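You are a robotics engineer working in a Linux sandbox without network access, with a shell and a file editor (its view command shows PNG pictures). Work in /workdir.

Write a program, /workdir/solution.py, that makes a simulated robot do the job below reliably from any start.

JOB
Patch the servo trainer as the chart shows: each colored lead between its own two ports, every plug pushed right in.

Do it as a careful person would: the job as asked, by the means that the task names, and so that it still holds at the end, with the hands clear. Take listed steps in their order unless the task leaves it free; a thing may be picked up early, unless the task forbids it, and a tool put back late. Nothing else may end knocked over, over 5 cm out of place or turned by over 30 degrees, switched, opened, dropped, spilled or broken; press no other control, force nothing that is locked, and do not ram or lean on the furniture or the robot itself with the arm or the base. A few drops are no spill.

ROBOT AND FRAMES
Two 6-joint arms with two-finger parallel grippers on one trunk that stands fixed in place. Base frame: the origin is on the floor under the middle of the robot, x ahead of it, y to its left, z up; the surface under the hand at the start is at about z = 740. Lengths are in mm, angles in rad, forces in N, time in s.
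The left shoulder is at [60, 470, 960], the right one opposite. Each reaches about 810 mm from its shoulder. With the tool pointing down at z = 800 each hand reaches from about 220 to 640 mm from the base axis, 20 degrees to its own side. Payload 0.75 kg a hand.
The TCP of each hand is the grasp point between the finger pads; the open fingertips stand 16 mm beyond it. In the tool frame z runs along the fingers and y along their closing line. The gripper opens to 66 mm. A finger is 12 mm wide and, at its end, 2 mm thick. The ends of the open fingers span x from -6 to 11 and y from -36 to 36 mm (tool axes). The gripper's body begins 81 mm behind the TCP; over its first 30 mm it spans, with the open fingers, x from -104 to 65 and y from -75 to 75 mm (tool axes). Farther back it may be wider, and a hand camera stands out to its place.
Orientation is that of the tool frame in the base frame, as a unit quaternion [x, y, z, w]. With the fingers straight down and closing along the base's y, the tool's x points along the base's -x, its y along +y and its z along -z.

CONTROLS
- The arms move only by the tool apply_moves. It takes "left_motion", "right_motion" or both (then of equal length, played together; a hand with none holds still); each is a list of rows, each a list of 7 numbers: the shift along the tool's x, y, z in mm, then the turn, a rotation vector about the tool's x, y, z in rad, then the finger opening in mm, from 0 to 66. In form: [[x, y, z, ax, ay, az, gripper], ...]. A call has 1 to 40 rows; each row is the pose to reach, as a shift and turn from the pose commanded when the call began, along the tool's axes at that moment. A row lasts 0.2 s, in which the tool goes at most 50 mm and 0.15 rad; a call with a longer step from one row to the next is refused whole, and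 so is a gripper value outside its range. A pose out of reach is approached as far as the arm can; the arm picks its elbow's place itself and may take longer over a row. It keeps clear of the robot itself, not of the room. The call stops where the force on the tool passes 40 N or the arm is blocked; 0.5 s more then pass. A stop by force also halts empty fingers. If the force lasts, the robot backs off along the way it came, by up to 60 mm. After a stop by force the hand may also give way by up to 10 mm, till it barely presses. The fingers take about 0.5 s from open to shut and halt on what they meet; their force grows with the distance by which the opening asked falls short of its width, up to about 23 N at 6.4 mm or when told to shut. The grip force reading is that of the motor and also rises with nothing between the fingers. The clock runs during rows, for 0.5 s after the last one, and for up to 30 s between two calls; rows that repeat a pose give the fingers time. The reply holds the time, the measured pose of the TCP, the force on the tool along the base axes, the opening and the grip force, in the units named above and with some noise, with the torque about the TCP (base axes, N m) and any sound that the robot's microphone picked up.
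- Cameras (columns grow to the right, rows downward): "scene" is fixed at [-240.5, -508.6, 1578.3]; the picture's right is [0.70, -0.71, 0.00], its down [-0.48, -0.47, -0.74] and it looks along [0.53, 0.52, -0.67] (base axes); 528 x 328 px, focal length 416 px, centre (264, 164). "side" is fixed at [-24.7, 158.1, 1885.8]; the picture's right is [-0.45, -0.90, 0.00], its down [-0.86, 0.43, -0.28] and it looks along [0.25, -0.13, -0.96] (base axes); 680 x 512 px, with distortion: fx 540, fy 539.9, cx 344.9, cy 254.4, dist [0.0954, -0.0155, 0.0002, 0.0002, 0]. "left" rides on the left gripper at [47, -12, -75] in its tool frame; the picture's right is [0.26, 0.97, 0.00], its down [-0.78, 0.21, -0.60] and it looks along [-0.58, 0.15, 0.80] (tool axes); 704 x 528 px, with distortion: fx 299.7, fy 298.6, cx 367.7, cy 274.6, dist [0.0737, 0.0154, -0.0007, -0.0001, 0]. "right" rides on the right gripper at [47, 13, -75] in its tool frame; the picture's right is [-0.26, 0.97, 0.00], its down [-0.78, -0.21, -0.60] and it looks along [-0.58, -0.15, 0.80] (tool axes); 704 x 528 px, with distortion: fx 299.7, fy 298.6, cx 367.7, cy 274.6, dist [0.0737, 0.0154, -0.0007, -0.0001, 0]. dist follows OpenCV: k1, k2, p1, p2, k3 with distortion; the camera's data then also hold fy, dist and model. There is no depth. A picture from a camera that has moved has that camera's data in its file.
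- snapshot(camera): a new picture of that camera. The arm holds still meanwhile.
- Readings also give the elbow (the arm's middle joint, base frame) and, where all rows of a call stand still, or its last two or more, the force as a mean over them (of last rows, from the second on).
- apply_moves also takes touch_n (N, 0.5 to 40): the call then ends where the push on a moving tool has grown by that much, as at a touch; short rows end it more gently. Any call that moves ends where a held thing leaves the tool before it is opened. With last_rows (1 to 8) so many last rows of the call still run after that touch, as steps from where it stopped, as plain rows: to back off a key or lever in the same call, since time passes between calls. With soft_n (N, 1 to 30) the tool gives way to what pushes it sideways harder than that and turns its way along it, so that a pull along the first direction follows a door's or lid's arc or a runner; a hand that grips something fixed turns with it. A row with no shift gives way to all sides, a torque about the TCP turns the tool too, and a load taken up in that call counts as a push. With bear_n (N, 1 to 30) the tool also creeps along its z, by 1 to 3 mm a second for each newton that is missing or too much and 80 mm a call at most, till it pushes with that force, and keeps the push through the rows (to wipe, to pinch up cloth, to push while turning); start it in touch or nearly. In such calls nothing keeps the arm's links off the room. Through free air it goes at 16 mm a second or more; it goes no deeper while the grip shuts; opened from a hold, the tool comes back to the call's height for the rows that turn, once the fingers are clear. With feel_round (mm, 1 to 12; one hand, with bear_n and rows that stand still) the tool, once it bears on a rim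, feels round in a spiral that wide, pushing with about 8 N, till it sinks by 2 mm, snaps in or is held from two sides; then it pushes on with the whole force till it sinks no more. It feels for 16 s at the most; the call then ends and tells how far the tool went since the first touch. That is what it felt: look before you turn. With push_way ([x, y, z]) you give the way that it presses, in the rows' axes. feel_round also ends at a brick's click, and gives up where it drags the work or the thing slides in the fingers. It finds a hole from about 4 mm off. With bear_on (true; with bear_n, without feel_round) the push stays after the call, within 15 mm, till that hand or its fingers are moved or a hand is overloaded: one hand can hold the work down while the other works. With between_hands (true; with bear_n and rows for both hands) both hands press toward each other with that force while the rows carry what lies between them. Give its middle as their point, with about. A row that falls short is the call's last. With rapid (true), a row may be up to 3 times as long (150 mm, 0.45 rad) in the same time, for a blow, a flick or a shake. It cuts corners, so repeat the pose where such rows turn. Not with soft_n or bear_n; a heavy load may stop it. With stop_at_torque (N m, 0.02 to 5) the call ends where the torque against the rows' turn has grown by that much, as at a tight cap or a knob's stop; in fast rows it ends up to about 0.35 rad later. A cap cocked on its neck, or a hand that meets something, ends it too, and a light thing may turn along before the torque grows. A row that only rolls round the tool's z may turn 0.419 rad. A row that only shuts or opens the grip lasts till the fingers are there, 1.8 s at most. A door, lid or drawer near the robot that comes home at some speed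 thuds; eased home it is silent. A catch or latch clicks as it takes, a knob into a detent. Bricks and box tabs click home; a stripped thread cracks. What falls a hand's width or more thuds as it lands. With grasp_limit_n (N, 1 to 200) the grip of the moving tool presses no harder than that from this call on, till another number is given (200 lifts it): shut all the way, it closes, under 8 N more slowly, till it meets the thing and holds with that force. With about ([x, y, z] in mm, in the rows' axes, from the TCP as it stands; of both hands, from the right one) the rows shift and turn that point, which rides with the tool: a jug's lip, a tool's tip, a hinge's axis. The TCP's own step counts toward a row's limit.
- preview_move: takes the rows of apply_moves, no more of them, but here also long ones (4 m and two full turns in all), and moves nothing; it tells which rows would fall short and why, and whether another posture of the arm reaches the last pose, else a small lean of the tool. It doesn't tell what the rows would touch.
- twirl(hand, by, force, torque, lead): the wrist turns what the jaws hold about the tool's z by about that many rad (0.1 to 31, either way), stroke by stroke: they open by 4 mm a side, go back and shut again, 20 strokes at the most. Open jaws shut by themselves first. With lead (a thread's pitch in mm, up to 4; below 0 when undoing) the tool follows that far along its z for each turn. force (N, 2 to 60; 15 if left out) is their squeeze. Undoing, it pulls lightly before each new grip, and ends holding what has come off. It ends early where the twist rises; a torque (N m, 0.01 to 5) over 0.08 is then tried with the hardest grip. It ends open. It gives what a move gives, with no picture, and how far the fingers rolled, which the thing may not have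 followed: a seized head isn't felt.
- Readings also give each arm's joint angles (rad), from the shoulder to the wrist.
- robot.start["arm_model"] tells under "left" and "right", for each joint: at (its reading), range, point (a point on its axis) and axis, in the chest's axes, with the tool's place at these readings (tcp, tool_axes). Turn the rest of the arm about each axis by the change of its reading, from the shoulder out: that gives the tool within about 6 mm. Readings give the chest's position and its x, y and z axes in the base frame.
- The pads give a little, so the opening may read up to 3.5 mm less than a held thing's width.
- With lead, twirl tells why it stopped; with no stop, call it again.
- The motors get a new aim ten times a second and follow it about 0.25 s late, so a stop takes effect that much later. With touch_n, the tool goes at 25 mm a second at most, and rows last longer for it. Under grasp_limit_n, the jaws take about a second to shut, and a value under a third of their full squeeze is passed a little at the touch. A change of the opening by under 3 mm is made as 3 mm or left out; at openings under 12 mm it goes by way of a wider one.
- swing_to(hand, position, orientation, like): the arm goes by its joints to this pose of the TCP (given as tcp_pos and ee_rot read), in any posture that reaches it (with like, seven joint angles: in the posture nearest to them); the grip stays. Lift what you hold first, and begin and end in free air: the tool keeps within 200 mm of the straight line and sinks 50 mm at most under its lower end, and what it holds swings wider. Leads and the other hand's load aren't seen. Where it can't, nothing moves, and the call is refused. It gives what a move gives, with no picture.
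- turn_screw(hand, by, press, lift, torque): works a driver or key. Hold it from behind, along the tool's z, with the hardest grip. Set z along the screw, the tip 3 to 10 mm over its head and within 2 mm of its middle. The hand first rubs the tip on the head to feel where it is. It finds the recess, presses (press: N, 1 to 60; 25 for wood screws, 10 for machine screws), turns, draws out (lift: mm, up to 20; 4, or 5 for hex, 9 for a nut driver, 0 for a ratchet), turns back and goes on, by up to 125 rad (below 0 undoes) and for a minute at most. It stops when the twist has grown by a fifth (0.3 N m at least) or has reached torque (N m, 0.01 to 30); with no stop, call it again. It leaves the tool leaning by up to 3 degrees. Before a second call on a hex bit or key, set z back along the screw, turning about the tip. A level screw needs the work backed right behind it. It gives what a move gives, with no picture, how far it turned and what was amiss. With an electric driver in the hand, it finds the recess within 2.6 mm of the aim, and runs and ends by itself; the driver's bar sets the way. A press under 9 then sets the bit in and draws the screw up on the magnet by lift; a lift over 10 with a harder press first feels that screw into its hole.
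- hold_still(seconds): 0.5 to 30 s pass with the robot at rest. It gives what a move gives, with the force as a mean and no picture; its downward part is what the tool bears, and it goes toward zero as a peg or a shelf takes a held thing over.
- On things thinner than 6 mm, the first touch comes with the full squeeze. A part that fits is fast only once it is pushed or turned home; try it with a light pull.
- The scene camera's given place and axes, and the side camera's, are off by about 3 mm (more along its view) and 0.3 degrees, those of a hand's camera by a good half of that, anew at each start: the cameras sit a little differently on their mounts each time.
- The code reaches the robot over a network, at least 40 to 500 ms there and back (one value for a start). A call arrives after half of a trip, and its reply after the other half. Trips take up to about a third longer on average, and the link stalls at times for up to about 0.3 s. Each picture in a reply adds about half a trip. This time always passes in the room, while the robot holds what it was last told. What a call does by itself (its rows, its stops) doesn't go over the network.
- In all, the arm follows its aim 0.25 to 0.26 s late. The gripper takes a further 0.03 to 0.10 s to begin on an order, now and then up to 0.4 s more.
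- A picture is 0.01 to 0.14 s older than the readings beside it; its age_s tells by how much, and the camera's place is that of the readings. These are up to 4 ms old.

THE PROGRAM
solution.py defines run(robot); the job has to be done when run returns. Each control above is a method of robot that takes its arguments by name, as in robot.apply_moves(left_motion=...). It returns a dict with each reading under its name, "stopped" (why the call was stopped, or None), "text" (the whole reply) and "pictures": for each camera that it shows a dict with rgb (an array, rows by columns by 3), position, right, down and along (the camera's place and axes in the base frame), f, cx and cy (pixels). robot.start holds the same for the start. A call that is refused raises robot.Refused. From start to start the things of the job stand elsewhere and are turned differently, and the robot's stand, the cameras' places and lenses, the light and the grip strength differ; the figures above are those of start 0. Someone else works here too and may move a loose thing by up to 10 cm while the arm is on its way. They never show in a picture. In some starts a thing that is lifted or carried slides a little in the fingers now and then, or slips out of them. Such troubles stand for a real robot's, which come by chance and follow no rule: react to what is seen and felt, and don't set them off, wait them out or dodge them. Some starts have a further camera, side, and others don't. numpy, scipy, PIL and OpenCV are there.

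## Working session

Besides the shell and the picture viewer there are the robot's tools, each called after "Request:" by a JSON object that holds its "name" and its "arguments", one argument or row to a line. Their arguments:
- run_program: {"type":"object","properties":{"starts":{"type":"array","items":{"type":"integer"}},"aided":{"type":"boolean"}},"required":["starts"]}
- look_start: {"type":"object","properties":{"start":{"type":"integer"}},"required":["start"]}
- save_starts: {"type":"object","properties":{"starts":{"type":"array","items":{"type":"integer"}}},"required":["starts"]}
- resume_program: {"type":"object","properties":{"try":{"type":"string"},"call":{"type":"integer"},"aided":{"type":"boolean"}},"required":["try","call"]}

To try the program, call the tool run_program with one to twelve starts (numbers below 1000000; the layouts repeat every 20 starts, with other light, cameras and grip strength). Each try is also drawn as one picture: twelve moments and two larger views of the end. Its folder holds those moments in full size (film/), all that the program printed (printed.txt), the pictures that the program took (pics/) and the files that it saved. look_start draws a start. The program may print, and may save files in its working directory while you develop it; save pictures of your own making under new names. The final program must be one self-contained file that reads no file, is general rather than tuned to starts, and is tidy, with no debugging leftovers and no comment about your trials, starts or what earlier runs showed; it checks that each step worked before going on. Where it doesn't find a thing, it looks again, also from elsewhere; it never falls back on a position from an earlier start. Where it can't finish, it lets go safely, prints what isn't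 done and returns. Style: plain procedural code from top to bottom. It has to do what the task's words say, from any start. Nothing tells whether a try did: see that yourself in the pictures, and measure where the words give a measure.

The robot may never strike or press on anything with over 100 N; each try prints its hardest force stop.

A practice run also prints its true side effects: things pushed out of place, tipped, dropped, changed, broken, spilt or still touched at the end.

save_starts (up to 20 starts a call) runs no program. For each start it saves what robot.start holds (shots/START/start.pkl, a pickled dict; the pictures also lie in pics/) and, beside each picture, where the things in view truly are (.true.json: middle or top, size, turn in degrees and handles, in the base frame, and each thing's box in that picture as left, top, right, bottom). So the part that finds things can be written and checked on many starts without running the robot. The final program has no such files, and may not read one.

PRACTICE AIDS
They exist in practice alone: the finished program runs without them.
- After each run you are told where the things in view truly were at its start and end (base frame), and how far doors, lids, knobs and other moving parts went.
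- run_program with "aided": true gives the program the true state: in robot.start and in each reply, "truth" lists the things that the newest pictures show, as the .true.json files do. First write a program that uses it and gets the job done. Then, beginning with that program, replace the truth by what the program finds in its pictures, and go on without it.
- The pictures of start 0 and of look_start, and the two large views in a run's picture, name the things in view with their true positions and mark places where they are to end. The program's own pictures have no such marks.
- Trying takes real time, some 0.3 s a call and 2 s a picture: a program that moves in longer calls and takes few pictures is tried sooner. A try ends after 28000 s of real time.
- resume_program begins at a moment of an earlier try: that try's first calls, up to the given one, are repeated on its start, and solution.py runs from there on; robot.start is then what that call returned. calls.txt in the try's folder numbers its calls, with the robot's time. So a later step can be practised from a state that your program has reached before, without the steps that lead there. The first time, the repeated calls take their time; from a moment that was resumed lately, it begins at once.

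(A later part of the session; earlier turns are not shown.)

View /workdir/runs/034_start182/film.png

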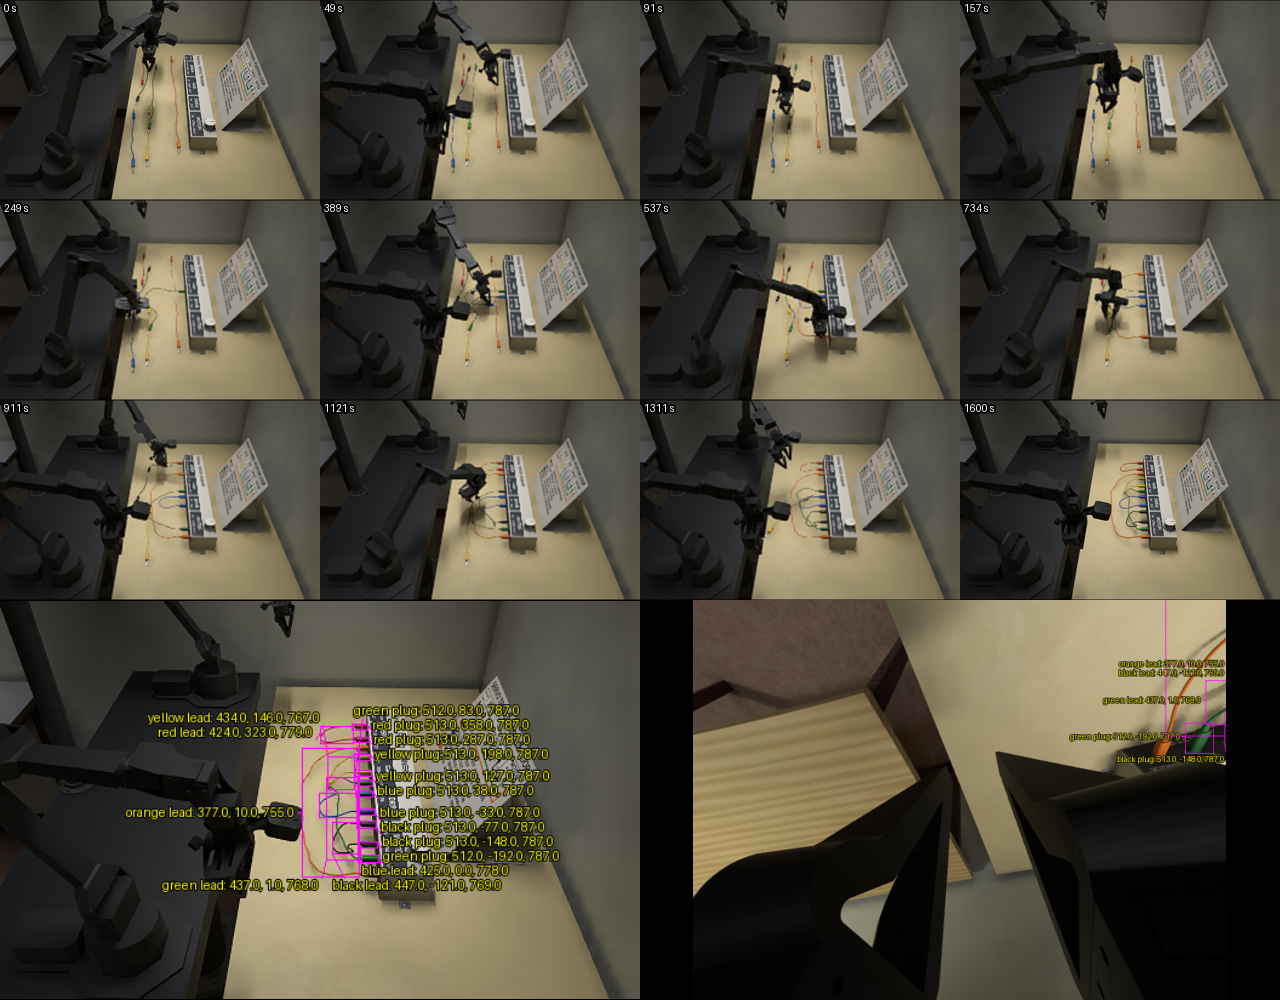

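```bash
cd /workdir && grep -vE "socket|covers|creep|ring|search done" runs/034_start196/log.txt | awk -F'[][ ]' '$2<480 || $2>820' | grep -v seated | cut -c1-170 | head -150; cat sh2.py
```

```text
[4 v-1] trainer guess [519.  16. 740.]
[7 v0] left sight 616 0.87
[9 v1] left sight 415 0.77
[11 v2] left sight 140 0.71
[13 v3] left sight 230 0.85
[15 v4] left sight 253 0.86
[17 v5] left sight 143 0.85
[19 v6] left sight 144 0.79
[21 v7] left sight 347 0.8
[23 v8] left sight 248 0.87
[23 v8] left [519.6   1.9 741.4] [ 0.  -0.3  0.   2.7 -1.8  0.1  3.6  1.   1.6 -0.5 -0.2 -0.1]
[27 v9] right sight 492 0.82
[29 v10] right sight 495 0.92
[31 v11] right sight 128 0.67
[33 v12] right sight 229 0.78
[35 v13] right sight 244 0.9
[37 v14] right sight 149 0.8
[39 v15] right sight 121 0.79
[41 v16] right sight 361 0.91
[43 v17] right sight 194 0.93
[43 v17] right [522.9   6.  742.4] [-1.9 -0.  -0.1  4.1  0.9 -0.1  0.1 -1.9 -1.5  0.2 -0.1 -0.1]
[43 v17] slide 0.0
[67 v27] TUG green [-18.  73.] [-188.5  -67. ] [-141.9   34.5] left (0, 5, 20, 180) 16.7
[68 v27] travel failed -16.48273659445293
[72 v28] cord offset [-3.  0.]
[77 v28] pinched 2.8 [-1.1  1.6 -2.9] [-0.5  0.1 11.6]
[80 v28] pulled 2.9 [-3.1 10.5  5.1]
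[98 v34] JOB green (-163,80,7.0,64) -> 5 left (-3, 25, 0, 0) 1.9 True False -107.0
[102 v35] hover (-162,77,6.8,64) h33 s0.69 e18 r3 p13 t5 ((-3, 25, 0, 0), np.float64(4.6)) True
[107 v35] grip [-0.5  1.5 -0.2] 18.5 [-0.1  2.   8.1]
[107 v35] pick failed
[127 v42] JOB blue (-245,-34,7.0,86) -> 6 right (-3, 25, 10, 0) 4.2 True False -107.0
[129 v43] hover (-247,-31,6.9,86) h49 s1.00 e25 r10 p10 t5 ((-3, 25, 10, 0), np.float64(5.2)) True
[134 v43] grip [ 1.7 -0.7  0.6] 13.5 [-3.6 -8.8  3.9]
[138 v44] grip check 20.4 13.5 [0.7 0.  0.4] -1 tip [0.7 0.  0.8]
[141 v45] grip check 27.6 13.5 [-0.   0.   0.3] 0 tip [-0.   0.  -0.1]
[175 v46] JOB blue (-233,-174,6.9,-129) -> 7 right (-3, 25, 10, 0) 3.3 True False -107.0
[177 v47] hover (-239,-169,6.9,-129) h46 s0.96 e23 r8 p11 t5 ((4, 25, 10, 0), np.float64(4.9)) True
[182 v47] grip [-0.8 -0.2  0.1] 13.5 [0.5 1.7 3.1]
[186 v48] grip check 10.6 13.6 [ 1.   0.  -0.3] 0 tip [1.  0.  0.1]
[189 v49] grip check 13.2 13.5 [5.9 0.5 0.3] 4 tip [ 5.9  0.5 -2.6]
[221 v50] swung? -0.4 8.3 
[252 v52] JOB green (-159,77,7.0,68) -> 5 left (-3, 25, -10, 0) 3.7 True False -107.0
[256 v53] hover (-163,79,6.9,67) h42 s0.88 e22 r7 p17 t5 ((-3, 25, -10, 0), np.float64(5.6)) True
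[261 v53] grip [-2.2 -1.8  0.6] 18.6 [-2.9  4.9  4.6]
[261 v53] pick failed
[281 v60] JOB green (-155,79,7.0,66) -> 5 left (-9, 25, 0, 0) 4.4 True False -107.0
[285 v61] hover (-160,80,7.0,67) h32 s0.68 e16 r2 p8 t3 ((4, 25, 0, 0), np.float64(6.5)) True
[290 v61] grip [ 1.1 -0.2 -0.2] 18.7 [-3.9  3.   8. ]
[290 v61] pick failed
[310 v68] JOB black (-153,116,6.9,-110) -> 9 left (-3, 25, 0, 0) 10.0 False False -107.0
[314 v69] hover (-156,116,6.9,-110) h31 s0.65 e19 r9 p8 t5 ((-3, 25, 0, 0), np.float64(10.2)) True
[318 v69] grip [0.9 2.9 5.4] 21.6 [ 0.1  0.  15. ]
[318 v69] pick failed
[326 v71] JOB black (-154,118,7.0,-106) -> 9 left (-3, 25, 0, 180) 10.0 False False -107.0
[328 v72] not seen from hover
[330 v73] JOB green (-25,-363,7.0,-93) -> 10 right (4, 5, 10, 0) 7.5 True False -107.0
[334 v74] hover (-31,-360,7.0,-93) h48 s1.00 e24 r9 p17 t3 ((4, 5, 10, 0), np.float64(8.6)) True
[339 v74] grip [-0.2 -0.1 -0.6] 13.4 [3.7 1.  5.8]
[343 v75] grip check 32.3 13.4 [ 1.3 -0.5 -3.4] -8 tip [ 0.9 -0.5  3.2]
[343 v75] lay down at (-135,-240,8.0,-60)
[366 v82] JOB orange (-147,325,7.0,87) -> 2 left (-3, 25, 0, 0) 1.3 True False -107.0
[368 v83] hover (-152,322,6.8,86) h36 s0.75 e19 r6 p16 t4 ((4, 25, 0, 0), np.float64(7.5)) True
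[373 v83] grip [-0.7  0.5  1.3] 13.1 [ 1.  -4.  10.9]
[377 v84] grip check 22.5 13.0 [-0.7  0.5 -1.1] 2 tip [-0.7  0.5 -2.3]
[380 v85] grip check 28.3 13.0 [ 3.5  0.  -3. ] -10 tip [2.8 0.  5.2]
[406 v85] BACK OFF [12.6  0.5 -0.2]
[417 v85] BACK OFF [13.4  0.6 -0.1]
[429 v85] BACK OFF [15.7  0.4 -1.6]
[443 v86] swung? 8.5 22.4 
[446 v87] grip check 9.2 12.1 [ 8.8 -0.8 -2.1] 5 tip [ 8.6 -0.8 -5.8]
[449 v88] grip check 18.5 12.1 [ 1.6  0.3 -1.3] -10 tip [0.9 0.3 6.9]
[461 v88] STOP stopped in row 1 (left hand): the held thing left the tool; the commanded pose is now the measured one []
[830 v117] BACK OFF [14.9  1.1 -3.1]
[842 v117] BACK OFF [16.6  0.6 -3.2]
[855 v118] swung? 3.8 24.2 
[856 v118] STOP stopped in row 7 (left hand): the force on the tool passed its limit at 40 N (the readings are from after the stop); the commanded pose is now the measure
[933 v122] JOB red (-234,145,7.1,-126) -> 1 left (-3, 25, 0, 0) 1.1 True False -107.0
[935 v123] hover (-236,143,6.7,-126) h45 s0.94 e22 r7 p8 t5 ((-3, 25, 0, 0), np.float64(0.7)) True
[940 v123] grip [ 0.9 -1.3  0. ] 13.0 [-6.   5.6  3.6]
[944 v124] grip check 19.5 13.0 [-1.  0. -0.] 3 tip [-1.   0.  -2.1]
[947 v125] grip check 18.1 13.0 [ 1.   0.  -0.8] -7 tip [0.7 0.  4.5]
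[985 v126] JOB yellow (-209,-45,7.1,102) -> 3 right (-3, 25, 0, 0) 10.0 False False -157.0
[989 v127] hover (-210,-40,6.9,100) h42 s0.88 e20 r6 p10 t5 ((-3, 5, 0, 0), np.float64(9.0)) True
[994 v127] grip [1.5 0.2 0.6] 13.0 [-6.4 -8.   4. ]
[996 v127] lay down at (-160,40,8.0,60)
[1019 v133] JOB yellow (-157,36,7.0,61) -> 3 left (-3, 25, -10, 0) 2.2 True False -107.0
[1023 v134] hover (-161,36,7.0,61) h44 s0.90 e21 r7 p12 t4 ((-3, 25, -10, 0), np.float64(3.3)) True
[1028 v134] grip [-0.1  0.1  0.7] 13.5 [-2.3  7.3  3.6]
[1032 v135] grip check 25.0 13.4 [-0.9  0.  -0.9] -1 tip [-0.9  0.   0.3]
[1035 v136] grip check 29.9 13.4 [0.4 0.3 0. ] 0 tip [0.4 0.3 0.4]
[1067 v137] swung? -2.5 22.3 
[1103 v139] JOB yellow (-215,-29,6.9,-120) -> 4 left (4, 25, 0, 0) 1.4 True False -107.0
[1107 v140] hover (-218,-31,6.9,-119) h42 s0.88 e20 r5 p7 t5 ((-9, 25, 0, 0), np.float64(3.4)) True
[1112 v140] grip [0.4 0.4 0.6] 13.2 [ 2.9 -0.5  7. ]
[1116 v141] grip check 28.6 13.2 [-3.   0.   1.9] -1 tip [-3.   0.   2.3]
[1119 v142] grip check 31.6 13.2 [0.  0.  0.1] 1 tip [ 0.   0.  -0.3]
[1148 v143] swung? -0.5 19.2 
[1177 v145] JOB black (-172,113,6.9,-101) -> 9 left (4, 25, 0, 0) 15.2 False False -157.0
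[1179 v146] hover (-173,110,6.8,-101) h34 s0.71 e19 r4 p10 t5 ((4, 25, 0, 0), np.float64(17.0)) True
[1184 v146] grip [ 1.1 -1.2 -0.3] 13.1 [-2.6  3.5  3.2]
[1186 v146] lay down at (-190,-80,8.0,-60)
[1197 v147] JOB black (-181,-75,7.0,-62) -> 9 right (4, 25, 10, 0) 2.8 True False -107.0
[1199 v148] hover (-187,-73,11.1,-62) h43 s0.90 e20 r5 p14 t0 ((-3, 25, 10, 0), np.float64(2.7)) True
[1204 v148] grip [ 0.5 -0.4 -1.1] 13.0 [0.2 0.4 3.4]
[1208 v149] grip check 13.6 13.0 [ 0.4 -0.3 -0.7] -5 tip [ 0.2 -0.3  3.4]
[1211 v150] grip check 12.1 13.0 [ 0.8  0.2 -1.2] -4 tip [0.7 0.2 2.1]
[1244 v151] JOB black (-201,-22,7.0,120) -> 8 right (-3, 25, 10, 0) 4.1 True False -107.0
[1246 v152] hover (-202,-16,6.9,120) h43 s0.88 e20 r5 p14 t5 ((4, 25, 10, 0), np.float64(2.8)) True
[1251 v152] grip [ 1.4 -1.6  1. ] 13.4 [ -8.2 -11.2   3.5]
[1255 v153] grip check 7.6 13.3 [ 2.1 -0.3 -0.9] -1 tip [ 2.  -0.3 -0.1]
[1255 v153] SHED
[1259 v154] grip check 15.7 13.3 [-1.1  0.5  0.9] 1 tip [-1.1  0.5 -0.3]
[1259 v154] SHED
[1263 v155] grip check 15.8 13.3 [0. 0. 0.] 0 tip [-0.  0.  0.]
[1263 v155] SHED
[1267 v156] grip check 15.4 13.2 [0. 0. 0.] 0 tip [0.  0.  0.4]
[1267 v156] SHED
[1270 v156] lay down at (-135,-160,8.0,-0)
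[1279 v157] JOB black (-145,-155,7.0,5) -> 8 right (-3, 25, -10, 0) 1.5 True False -107.0
[1281 v158] hover (-147,-154,7.0,5) h41 s0.85 e18 r4 p5 t0 ((-3, 25, -10, 0), np.float64(1.5)) True
[1286 v158] grip [0.5 1.1 0.9] 13.0 [-3.5 -6.7  3.7]
[1286 v158] DRAW [-44.8  -3.9   0. ]
[1291 v159] grip check 12.4 13.0 [-1.   0.   1.7] -1 tip [-1.   0.   2.1]
[1291 v159] SHED
[1295 v160] grip check 14.0 13.0 [-0.3  0.   0. ] 0 tip [-0.3  0.  -0. ]
[1295 v160] SHED
[1299 v161] grip check 14.3 13.0 [-0.3  0.   0. ] 0 tip [-0.3  0.  -0. ]
[1299 v161] SHED
[1303 v162] grip check 11.7 13.0 [-0.  0. -0.] 0 tip [-0.   0.  -0.4]
[1303 v162] SHED
[1306 v162] lay down at (-190,-200,8.0,-30)
[1315 v163] JOB black (-183,-202,7.0,-29) -> 8 right (-9, 25, 0, 0) 1.5 True False -107.0
[1317 v164] hover (-185,-201,7.1,-29) h39 s0.83 e16 r4 p6 t1 ((-9, 25, 0, 0), np.float64(2.1)) True
[1322 v164] grip [-0.1  0.3 -0.2] 13.8 [-4.3 -7.9  6.8]
[1322 v164] DRAW [-39.2  22.1   0. ]
[1327 v165] grip check 10.0 13.8 [-2.1  0.   1.1] -4 tip [-2.2  0.   3.9]
[1330 v166] grip check 14.7 13.6 [0.3 0.  0. ] 0 tip [ 0.3  0.  -0. ]
[1377 v170] END 2225.5 [0, 1, 2, 3, 4, 5, 6, 7, 8, 9, 10, 11] cpu 116 MB 361
exec(open('off.py').read())
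ims=[]
for spec in sys.argv[1].split(';'):
    run,ks=spec.split(':');LOG,V=load(run)
    for k in eval(ks+','):
        im=u8(get(V,k)['rgb'],.7).copy();cv2.putText(im,f"{run[-3:]} {k%len(V)} {V[k]['hand'][0]} c{V[k]['call']}",(5,25),0,.8,(255,0,255),2);ims.append(im)
n=int(sys.argv[2]) if len(sys.argv)>2 else 3
w=min(704,1600//n);mont(ims,n,'v/a.png',(w,w*3//4))
```

```bash
cd /workdir && python3 sh2.py '034_start196:153,154,158,160,164,165,35,53,69' 3 && grep -n "def crossed" -A22 src/e_plug.py
```

```text
270:def crossed(view, color, plug):
271-    """Whether the picture shows another lead's cord across this plug's pin."""
272-    uv = project(view, carry(plug, [(x, 0, 0) for x in range(19, 43)]))
273-    return max(sample(view["masks"][other], uv, 0.0) @ sample(view["clear"], uv, 0.0) for other in HUES if other != color) > 3
274-
275-
276-def settle_plug(view, color, guess):
277-    """Fit a plug that lies flat or, seen from close by, on a cord or on its edge, and tell which way its pin points."""
278-    size = view["f"][0] / apart(guess, view["pose"])
279-    wide, fits = max(int(5 * size), 5), []
280-    for height, roll in ((0, 0), (4, 0), (1, 45))[:3 if size > 1.6 else 1]:
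281-        first = shift(0, 0, S["trainer"][2, 3] + BODY_R + height - guess[2, 3]) @ levelled(guess) @ turn("x", roll)
282-        spreads = [(10, 3, 3, 0.2, 0.1, 0.12)] * 2 if height else [(10, 10, 0.5, 0.02, 0.01, 0.3), (5, 5, 1.0, 0.06, 0.03, 0.2)]
283-        plug = fit_plug(view, color, first, spreads[0], (wide, max(wide // 2, 5), 5))["pose"]
284-        score = cord_score(view, color, levelled(plug))
285-        fit = fit_plug(view, color, plug @ turn("z", 180 * (score < 0)), spreads[1], (4, 3, 2, 2))
286-        fits.append({**fit, "sure": abs(score), "merit": fit["hits"] - 4 * (height > 0)})
287-    fit = max(fits, key=lambda fit: fit["merit"])
288-    x, y = local(fit["pose"])[:2, 3]
289-    matches = fit["hits"] >= 20 and fit["share"] > (0.5 if size > 1.6 else 0.62) and fit["ends"] >= 4
290-    free = box_distance(carry(local(fit["pose"]), [(TAIL, 0, 0), (-TAIL, 0, 0)]), *FIXTURES[0]) > -2
291-    return fit if matches and free and x > near_limit() - 5 and abs(y) < TABLE_SIDE else None
```

View /workdir/v/a.png

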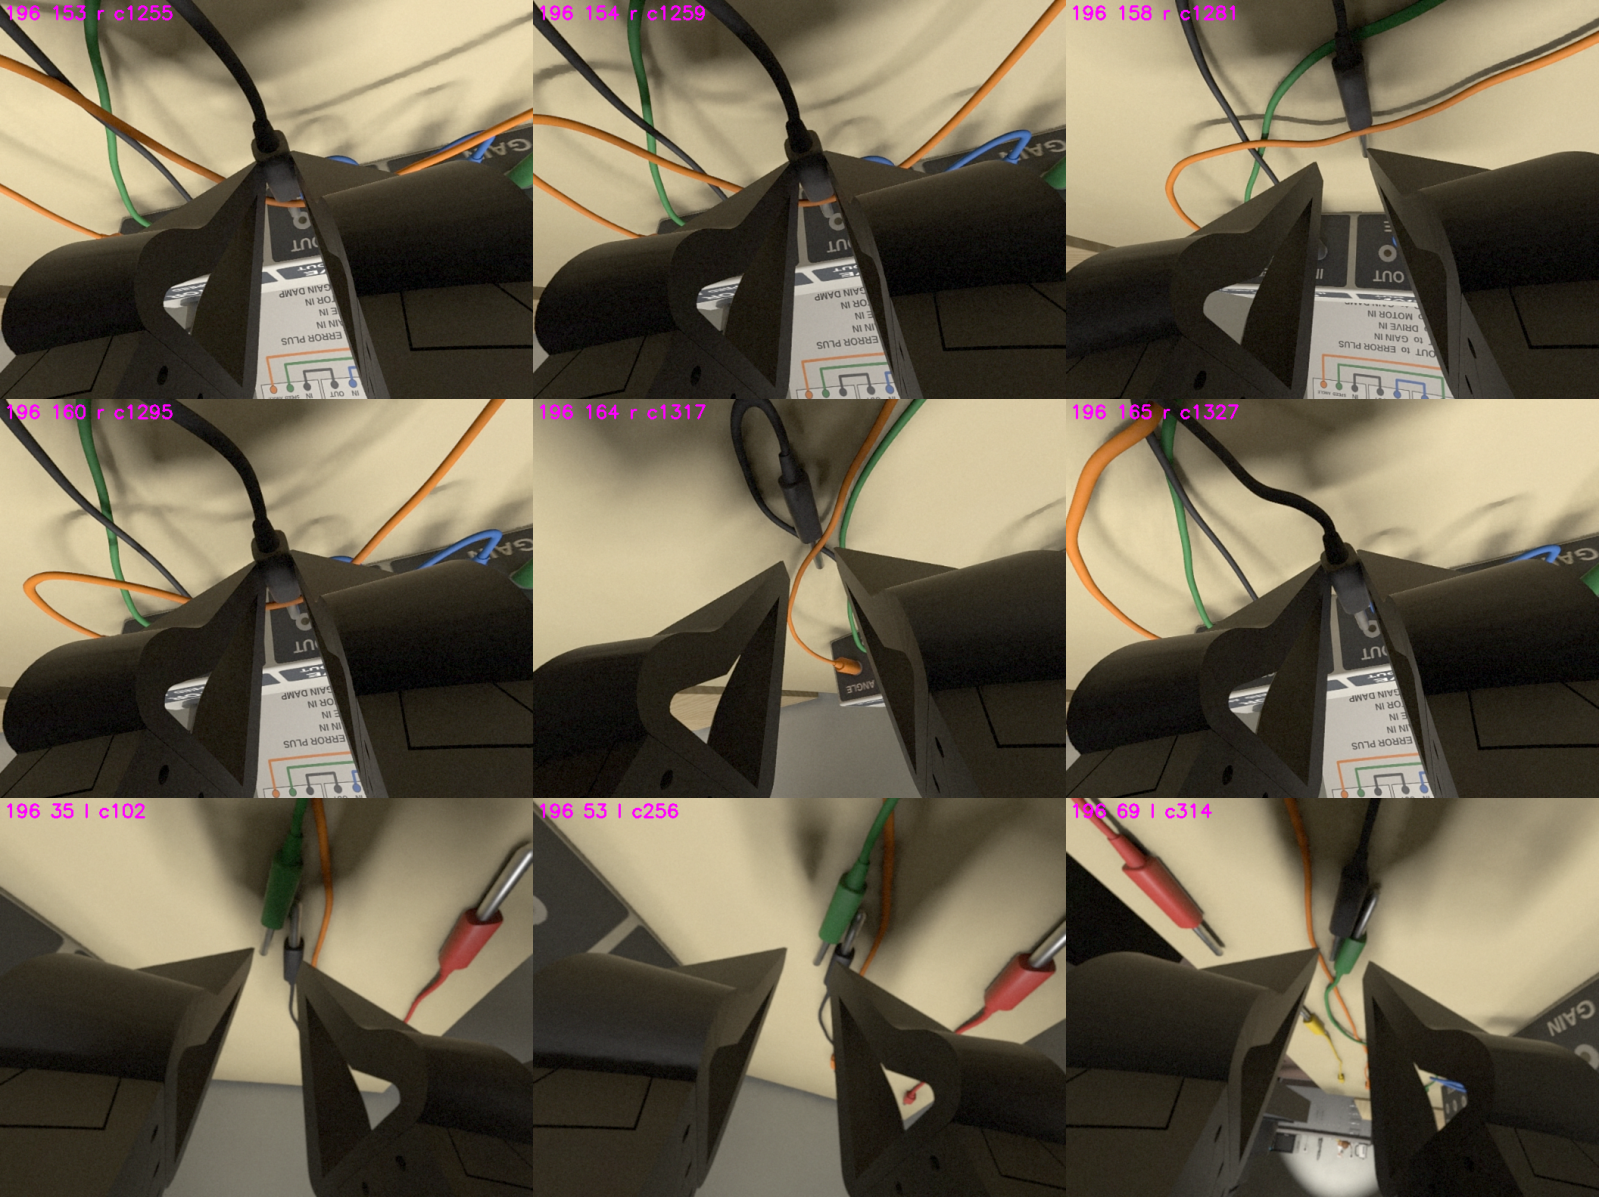

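```bash
cd /workdir && python3 sh2.py '034_start182:80,81,82,86,90,110' 3
```

```text
(no output)
```

View /workdir/v/a.png

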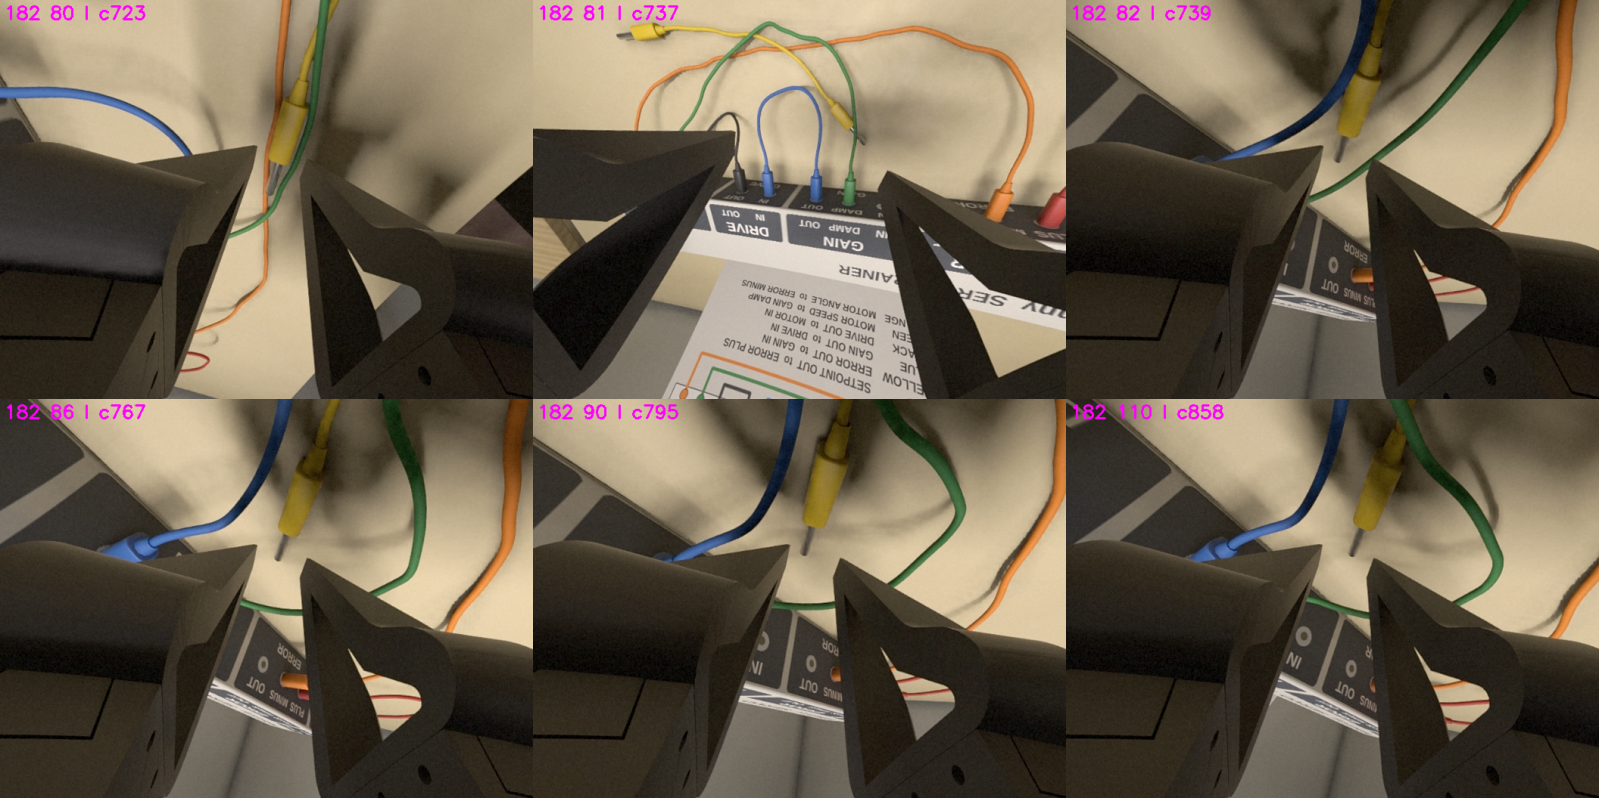

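```bash
cd /workdir && cat ed.py off.py sim.py | head -120; grep -n "setbacks" src/*.py | cut -c1-190
```

```text
def edit(f,*pairs):
    f='/workdir/src/'+f;s=open(f).read()
    for a,b in pairs:
        assert s.count(a)==1,(f,a,s.count(a));s=s.replace(a,b)
    open(f,'w').write(s)
def between(f,a,b,new):
    f='/workdir/src/'+f;s=open(f).read();i=s.index(a);j=s.index(b,i) if b else len(s);open(f,'w').write(s[:i]+new+s[j:])
import pickle,time,glob,json,sys
exec(''.join(open(f).read() for f in sorted(glob.glob('src/[a-k]_*.py'))))
from lib0 import mont
np.set_printoptions(suppress=True,linewidth=200,precision=1)
def say(*a):print(*a)
def load(run):
    LOG,V,S0=pickle.load(open(glob.glob(f'runs/{run}*/log.pkl')[0],'rb'))
    S.clear();S.update(S0)
    fs=sorted([f for f in glob.glob(glob.glob(f'runs/{run}*/log.pkl')[0][:-7]+'pics/*.png') if 'left' in f or 'right' in f],key=lambda f:int(f.split('/')[-1].split('_')[0]))
    for v,f in zip(V[::-1],fs[::-1]): v['file']=f
    for v in V:
        if 'jpg' in v:continue
        v['rgb']=v['rgb'].astype(np.float32);v['gray']=cv2.GaussianBlur(v['rgb'].mean(2),(0,0),.7)
    return LOG,V
def repose(v):
    v['pose']=true_pose(v['hand'],v['q'])@S[v['hand']]['mount'];return v
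def u8(a,g=1): return np.clip(255*(np.maximum(np.nan_to_num(a),0)/255.)**g,0,255).astype(np.uint8)
def save(name,im): cv2.imwrite('v/'+name+'.png',np.ascontiguousarray(im[:,:,::-1]))
def plane(v,T,xr,yr,s,g=1,grid=10):
    X,Y=np.meshgrid(np.arange(*xr,s),np.arange(*yr,s));im=u8(sample(v['rgb'],project(v,carry(T,np.stack([X,Y,X*0],-1))),0.),g).copy()
    if grid:
        for x in range(int(np.ceil(xr[0]/grid))*grid,int(xr[1]),grid):
            c=int(round((x-xr[0])/s));im[::4,c]=(255,0,255) if x else (255,0,0);cv2.putText(im,str(x),(c+1,9),0,.33,(0,0,255),1)
        for y in range(int(np.ceil(yr[0]/grid))*grid,int(yr[1]),grid):
            c=int(round((y-yr[0])/s));im[c,::4]=(255,0,255) if y else (255,0,0);cv2.putText(im,str(y),(0,c-1),0,.33,(0,0,255),1)
    return im

def get(V,k):
    v=dict(V[k])
    if 'jpg' in v:v['rgb']=(cv2.imread(v['file'])[...,::-1] if v['jpg'] is None else cv2.imdecode(v['jpg'],1)).astype(np.float32);v['gray']=cv2.GaussianBlur(v['rgb'].mean(2),(0,0),.7);S['plugged']=v['plugged']
    return place_view(v)
def where(p):T=local(p);return f"({T[0,3]:.0f},{T[1,3]:.0f},{T[2,3]:.1f},{heading(T):.0f})"
def brief(f): return f"h{f['hits']} s{f['share']:.2f} e{f['ends']} r{f['rear']} p{f['pin']} t{f['tip']}"
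import zlib
def state(run,call):
    st=pickle.load(open(glob.glob(f'runs/{run}*/states.pkl')[0],'rb'));k=max(c for c in st if c<=call)
    S.update(pickle.loads(zlib.decompress(st[k])));S['cords']={c:m.astype(np.float32)/255 for c,m in S['cords'].items()};return k
exec(open('off.py').read())
def say(*a):pass
def draw(color,pts):
    m=np.zeros(MAP_X.shape,np.uint8);p=(np.array(pts)[:,::-1]-[MAP_Y[0,0],MAP_X[0,0]])/MAP_STEP
    cv2.polylines(m,[p.round().astype(np.int32)],False,1,3)
    for pl in lying(color):
        q=(carry(local(pl['pose']),[(-17,0,0),(17,0,0)])[:,1::-1]-[MAP_Y[0,0],MAP_X[0,0]])/MAP_STEP;cv2.polylines(m,[q.round().astype(np.int32)],False,1,9)
    S['cords'][color]=m.astype(np.float32)
def redraw(color):
    a=anchors(color);l=[place_of(p) for p in lying(color)];r=60+0.2*cord_length(color)
    if len(a)==2: draw(color,[a[0],(-r-15,a[0][1]),(-r-15,a[1][1]),a[1]])
    elif len(a)==1 and l: draw(color,[a[0],(-120,a[0][1]),l[0]])
    elif len(l)==2: draw(color,l)
def move(plug,to,frm):
    if np.linalg.norm(to-place_of(plug))>10:
        d=to-frm;plug['pose']=S['trainer']@shift(*to,7)@turn('z',np.degrees(np.arctan2(d[1],d[0])))
def sim(run):
    LOG,V=load(run);state(run,min(pickle.load(open(glob.glob(f'runs/{run}*/states.pkl')[0],'rb'))))
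    S['covers']={c:[] for c in COLORS};S['tugs']={c:[] for c in COLORS};out=[];t=time.time()
    for n in range(30):
        note_covers();job=next_job();plan=next_tug(job is None)
        if plan:
            c=plan['color'];S['tugs'][c].append(plan['point']);p=min(lying(c),key=lambda p:np.linalg.norm(place_of(p)-plan['end']))
            w=winding(c,place_of(p)[1],PORT_Y[free_ports(c)[0]])
            move(p,plan['end'],plan['point']+plan['move']);redraw(c);out.append(f"TUG-{c[:3]}"+'W'*int(w>.5));continue
        if not job:break
        p,c,port=job['plug'],job['plug']['color'],job['port'];a=place_of(p)
        if job['direct'] and not job['aside']:
            w=winding(c,a[1],PORT_Y[port]);cov=covered_by(c,port)
            for o in cov:S['covers'][o].append(port)
            risk=0
            if job['mate']:
                risk=mate_after(job['mate'],[a,(job['lane'],PORT_Y[port]),(-30,PORT_Y[port])])[1];move(job['mate'],job['end'],np.array([-100,PORT_Y[port]]))
            S['plugged'][port]=c;forget(p)
            out.append(f"{c[:3]}{port}"+(f"[h{job['harm']:.0f}]" if job['harm']>7 else '')+(f"WIND{w:.1f}" if w else '')+(f"R{risk:.1f}" if risk>.2 else ''))
        else:
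            h=job['hand'];S[h]['q']=posture(h,shift(0,0,HOVER)@job['tool']);held=pinched(inv(job['tool'])@levelled(p['pose']))
            tool=best_spot(h,held,job)
            if tool is None: out.append('NOSPOT');S['tried'].append((c,job['grasp']['name']));continue
            p['pose']=levelled(tool@held);b=place_of(p);S['tried'].append((c,job['grasp']['name']));risk=pushed=0
            if job['mate']:
                e,risk,pushed=mate_after(job['mate'],[a,b]);move(job['mate'],e,b)
            out.append(f"{'aside' if job['aside'] else 'lay'}-{c[:3]}({a[1]:.0f}>{b[1]:.0f})"+(f"R{risk:.1f}" if risk>.05 else '')+(f"P{pushed:.0f}" if pushed>30 else ''))
        redraw(c)
    print(int(run[9:])%20,' '.join(out),len(S['plugged']),f'{time.time()-t:.0f}s',flush=True)
RUNS=['027_start140','026_start121','027_start142','026_start123','026_start124','027_start145','027_start146','027_start147','027_start148','027_start149','026_start130','026_start131','027_start152','027_start153','026_start134','027_start155','027_start136','027_start157','026_start138','026_start139']
for r in RUNS[int(sys.argv[1])::2]: sim(r)
src/i_plan.py:276:            cost = abs(y - PORT_Y[port]) / 150 - x / 60 + 4 * S["setbacks"].count(color) - 12 * (len(free_ports(color)) == 1)
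src/i_plan.py:398:    return (loop_gap(place) < 15 and S["setbacks"].count(color) > len(S["tugs"][color])
src/j_act.py:59:    if apart(hand_pose(hand), tool) < (5.5 if plug["color"] in S["setbacks"] else 4):
src/j_act.py:149:    return score > 4 or S["setbacks"].count(color) > 3
src/k_main.py:17:        S["setbacks"].append(color)
src/k_main.py:23:        S["setbacks"].append(color)
src/k_main.py:35:        S["setbacks"] += [color] * (job["direct"] and not job["aside"])
src/k_main.py:94:              "sought": set(), "tried": [], "setbacks": [], "pushes": [], "nudges": [],
```

```bash
cd /workdir && cat > t110.py <<'E'
import glob,re
rows=[]
for f in sorted(glob.glob('runs/02[678]_*/log.txt')+glob.glob('runs/034_*/log.txt')):
    L=open(f).read().split('\n')
    for i,l in enumerate(L):
        m=re.match(r'\[(\d+) v(\d+)\] grip \[.*?\] ([\d.]+) ',l)
        if m:
            nxt=' | '.join(x[:60] for x in L[i+1:i+3])
            rows.append((float(m[3]),f[5:17],m[1],m[2],nxt))
print(len(rows))
for r in sorted(rows):
    if 14.2<r[0]<17 or ('STOP' in r[4].split('|')[0]): print(*r)
E
python3 t110.py
```

```text
734
12.7 034_start182 800 90 [803 v90] STOP stopped in row 10 (left hand): the force on t | [803 v90] lay down at (-102,5,6.5,39)
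12.8 027_start147 452 61 [455 v61] STOP stopped in row 15 (left hand): the force on t | [455 v61] lay down at (-137,-42,7.1,99)
12.9 028_start170 770 85 [773 v85] STOP stopped in row 29 (right hand): the force on  | [773 v85] lay down at (-93,-95,7.2,130)
12.9 034_start182 744 82 [747 v82] STOP stopped in row 10 (left hand): the force on t | [747 v82] lay down at (-103,3,7.1,43)
13.2 026_start137 743 85 [746 v85] STOP stopped in row 16 (left hand): the force on t | [746 v85] lay down at (-135,80,8.0,0)
13.2 027_start149 766 119 [769 v119] STOP stopped in row 8 (right hand): the held thin | [769 v119] lay down at (-182,24,9.7,-15)
13.3 028_start162 759 81 [762 v81] STOP stopped in row 9 (left hand): the force on th | [762 v81] lay down at (-173,-91,3.2,84)
13.3 034_start182 772 86 [775 v86] STOP stopped in row 8 (left hand): the force on th | [775 v86] lay down at (-103,5,7.2,43)
13.4 026_start133 527 66 [530 v66] STOP stopped in row 16 (left hand): the force on t | [530 v66] lay down at (-190,40,8.0,30)
13.4 026_start137 769 89 [772 v89] STOP stopped in row 11 (left hand): the force on t | [772 v89] lay down at (-135,80,8.0,-90)
13.7 028_start170 790 87 [793 v87] STOP stopped in row 30 (right hand): the force on  | [793 v87] lay down at (-92,-96,6.2,103)
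13.9 027_start149 1595 454 [1598 v454] STOP stopped in row 16 (right hand): the force o | [1598 v454] lay down at (-158,-7,8.0,89)
13.9 028_start170 750 83 [753 v83] STOP stopped in row 15 (right hand): the force on  | [753 v83] lay down at (-91,-95,6.4,144)
14.3 026_start123 738 82 [742 v83] grip check 36.9 14.3 [-0.7  0.   0. ] 0 tip [-0.7  | [745 v84] grip check 37.2 14.3 [0. 0. 0.] 0 tip [ 0.  0. -0.
14.3 026_start128 507 64 [511 v65] grip check 30.9 14.3 [-1.3 -0.3  1. ] 0 tip [-1.3  | [514 v66] grip check 32.6 14.3 [-1.   0.3  1. ] 0 tip [-1.  
14.3 026_start128 778 97 [782 v98] grip check 11.5 14.3 [ 1.  -0.3  0. ] 0 tip [ 1.   | [785 v99] grip check 14.2 14.3 [ 0.3  0.  -0. ] 1 tip [ 0.3 
14.3 026_start131 759 84 [763 v85] grip check 12.2 14.3 [-6.  -0.5 -2.1] 2 tip [-6.   | [766 v86] grip check 15.4 14.3 [-1.   0.3  0.8] 0 tip [-1.  
14.3 026_start133 809 90 [813 v91] grip check 9.2 14.3 [ 0.4 -0.5  1.7] 7 tip [-0.  - | [816 v92] grip check 5.6 14.3 [-0.2  0.   0.3] 2 tip [-0.2  
14.3 027_start149 1046 224 [1049 v224] STOP stopped in row 13 (right hand): the held th | [1049 v224] lay down at (-158,-17,10.3,135)
14.3 027_start152 760 102 [763 v102] STOP stopped in row 18 (right hand): the held thi | [763 v102] lay down at (-188,-31,4.0,-70)
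14.3 027_start152 903 134 [907 v135] grip check 27.9 14.1 [-1.4  0.3  2.2] -1 tip [-1. | [910 v136] grip check 25.5 13.9 [-0.3  0.   0.3] 0 tip [-0.3
14.3 028_start160 996 104 [1000 v105] grip check 18.0 14.3 [-7.3  0.  -1. ] 0 tip [-7. | [1003 v106] grip check 14.0 14.3 [-0.  0.  0.] 1 tip [-0.   
14.3 034_start183 833 91 [837 v92] grip check 31.1 14.3 [ 0.3  0.5 -2. ] 0 tip [ 0.3  | [840 v93] grip check 27.0 14.3 [ 1.2 -0.  -1.1] -8 tip [ 0.7
14.4 026_start124 611 73 [615 v74] grip check 11.9 14.4 [ 2.1  0.5 -2.7] -6 tip [1.9  | [618 v75] grip check 9.9 14.4 [0. 0. 0.] 0 tip [0. 0. 0.]
14.4 026_start139 717 82 [721 v83] grip check 16.6 14.4 [-0.  -0.5  1.1] 7 tip [-0.4  | [724 v84] grip check 10.0 14.4 [-0.9  0.   0.7] 1 tip [-0.9 
14.4 026_start139 773 88 [777 v89] grip check 17.7 14.4 [-6.3 -0.5 -0. ] -1 tip [-6.3 | [780 v90] grip check 16.6 14.4 [-1.   0.5  1.1] 2 tip [-1.  
14.4 027_start136 652 92 [656 v93] grip check 8.0 14.3 [-1.  -0.5  2.3] 6 tip [-1.3 - | [659 v94] grip check 10.6 14.2 [-0.6  0.   0.6] 0 tip [-0.6 
14.4 027_start153 660 72 [665 v73] grip check 13.5 14.4 [-0.2  0.   2.4] 5 tip [-0.4  | [668 v74] grip check 7.5 14.4 [-2.   0.   0.7] -1 tip [-2.  
14.4 027_start157 446 60 [450 v61] grip check 15.1 14.4 [-0.  -0.5  0.6] 0 tip [-0.   | [453 v62] grip check 20.4 14.4 [-1.3  0.5  1.4] 1 tip [-1.3 
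14.4 028_start169 170 38 [172 v38] lay down at (-160,-240,8.0,-90) | [193 v44] search done; missing set()
14.4 028_start173 572 69 [577 v70] grip check 3.9 14.4 [-2.9  0.   0.3] 18 tip [ -5.1 | [577 v70] lay down at (-135,-200,8.0,-60)
14.4 028_start173 593 72 [597 v73] grip check 7.7 14.4 [-10.5   0.    2.8] -14 tip [- | [600 v74] grip check 3.4 14.4 [-0.7  0.5  0.2] -4 tip [-0.8 
14.4 028_start173 616 76 [620 v77] grip check 7.6 14.1 [-0.7  0.   1.8] -1 tip [-0.7  | [623 v78] grip check 8.8 14.1 [ 1.  -0.5 -0.7] -1 tip [ 1.  
14.4 034_start185 265 44 [267 v44] lay down at (-135,320,8.0,90) | [280 v47] search done; missing set()
14.4 034_start185 335 52 [339 v53] grip check 25.2 14.4 [1.4 0.5 2.9] 1 tip [1.4 0.5  | [342 v54] grip check 25.1 14.4 [ 1.   0.  -0.3] 0 tip [ 1.  
14.5 026_start130 615 75 [615 v75] draw back 1.547120867847589 | [618 v75] lay down at (-135,-160,8.0,-60)
14.5 026_start130 634 77 [638 v78] grip check 16.5 14.5 [ 0.8 -0.8  0.2] -7 tip [ 0.5 | [641 v79] grip check 6.7 14.5 [-1.   0.3  0.6] 1 tip [-1.   
14.5 026_start130 701 83 [703 v83] lay down at (-135,-40,8.0,120) | [712 v84] search done; missing set()
14.5 026_start130 721 85 [725 v86] grip check 7.7 14.5 [-1.1 -0.5  2.5] 16 tip [ -3.  | [728 v87] grip check 6.5 14.5 [2.  0.5 1.3] -9 tip [1.4 0.5 
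14.5 026_start130 809 93 [813 v94] grip check 22.5 14.5 [-2.   0.   2.9] -1 tip [-2.  | [816 v95] grip check 34.7 14.5 [-0.3  0.   0.1] 1 tip [-0.3 
14.5 026_start133 864 94 [868 v95] grip check 9.6 14.5 [ 1.  0. -1.] 0 tip [ 1.   0.  | [871 v96] grip check 19.1 14.5 [0. 0. 0.] -1 tip [0.  0.  0.
14.5 026_start138 540 66 [544 v67] grip check 9.4 14.5 [-0.7  0.5  1.3] 0 tip [-0.7   | [547 v68] grip check 16.5 14.5 [ 0.3 -0.5 -0.3] 0 tip [ 0.3 
14.5 026_start138 744 82 [748 v83] grip check 15.3 14.5 [ 0.7  0.3 -1. ] 0 tip [ 0.7  | [751 v84] grip check 15.1 14.5 [-1.  0.  1.] 0 tip [-1.  0. 
14.5 027_start149 1357 357 [1360 v357] STOP stopped in row 20 (right hand): the held th | [1360 v357] lay down at (-156,-8,4.8,110)
14.5 027_start149 929 182 [929 v182] draw back -30.467624726780883 | [933 v182] THUD thud
14.5 028_start160 936 98 [941 v99] grip check 13.5 14.5 [ 0.7 -0.5  0.5] 8 tip [ 0.2  | [944 v100] grip check 8.6 14.5 [ 1.   0.  -0.1] 1 tip [ 1.  
14.5 028_start162 663 73 [667 v74] grip check 17.9 14.5 [-0.4  0.   1.2] 6 tip [-0.7  | [670 v75] grip check 11.1 14.5 [-0.  -0.5 -0. ] 0 tip [-0.  
14.5 028_start178 820 83 [824 v84] grip check 17.6 14.3 [ 1.   0.  -0.3] 0 tip [1.  0 | [827 v85] grip check 21.0 14.3 [ 0.  -0.3 -0.3] 0 tip [ 0.  
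14.6 027_start148 658 76 [663 v77] grip check 12.7 14.6 [ 2.4  0.  -0.2] -2 tip [2.3  | [666 v78] grip check 13.3 14.6 [0. 0. 0.] 0 tip [-0.  0. -0.
14.6 027_start148 746 85 [750 v86] grip check 27.1 14.6 [-2.4  0.5  1.1] -4 tip [-2.4 | [753 v87] grip check 34.3 14.6 [-1.  -0.5  0.7] 1 tip [-1.  
14.6 034_start182 621 70 [625 v71] grip check 7.1 14.6 [-1.7 -0.5  1.7] 6 tip [-2.  - | [628 v72] grip check 10.2 14.6 [ 1.4  0.  -0.4] 1 tip [ 1.4 
14.7 026_start128 747 91 [750 v91] STOP stopped in row 14 (left hand): the force on t | [750 v91] lay down at (-135,80,8.0,-0)
14.7 026_start128 864 107 [868 v108] grip check 30.2 14.7 [-0.   0.   1.8] -2 tip [-0. | [871 v109] grip check 32.0 14.7 [-1.  0.  1.] 0 tip [-1.   0
14.7 027_start149 730 111 [732 v111] lay down at (-190,0,8.0,0) | [757 v118] search done; missing set()
14.7 034_start199 711 78 [716 v79] grip check 13.2 14.6 [ 1.5 -0.5  1.3] 9 tip [ 0.9  | [719 v80] grip check 6.4 14.6 [ 0.7  0.  -0.4] 1 tip [ 0.7  
14.8 027_start155 795 90 [799 v91] grip check 29.2 14.8 [-1.  -0.5  1.7] 0 tip [-1.   | [802 v92] grip check 35.9 14.8 [0.  0.5 0. ] 0 tip [-0.   0.
14.8 028_start167 560 71 [565 v72] grip check 16.1 14.8 [ 3.8  0.5 -1.1] 7 tip [ 3.4  | [568 v73] grip check 22.8 14.8 [ 1.   0.5 -0.9] -9 tip [0.5 
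14.8 028_start172 236 45 [240 v46] grip check 8.9 12.7 [-0.2 -0.5 -3.6] -1 tip [-0.2  | [243 v47] grip check 21.1 12.7 [0.4 0.  0. ] -1 tip [0.4 0. 
14.9 028_start164 250 40 [255 v41] grip check 15.4 14.9 [-0.  0.  1.] -1 tip [-0.1  0 | [258 v42] grip check 18.7 14.9 [0. 0. 0.] 0 tip [0. 0. 0.]
15.4 034_start182 728 80 [731 v80] STOP stopped in row 9 (left hand): the force on th | [731 v80] lay down at (-175,-93,4.7,85)
```

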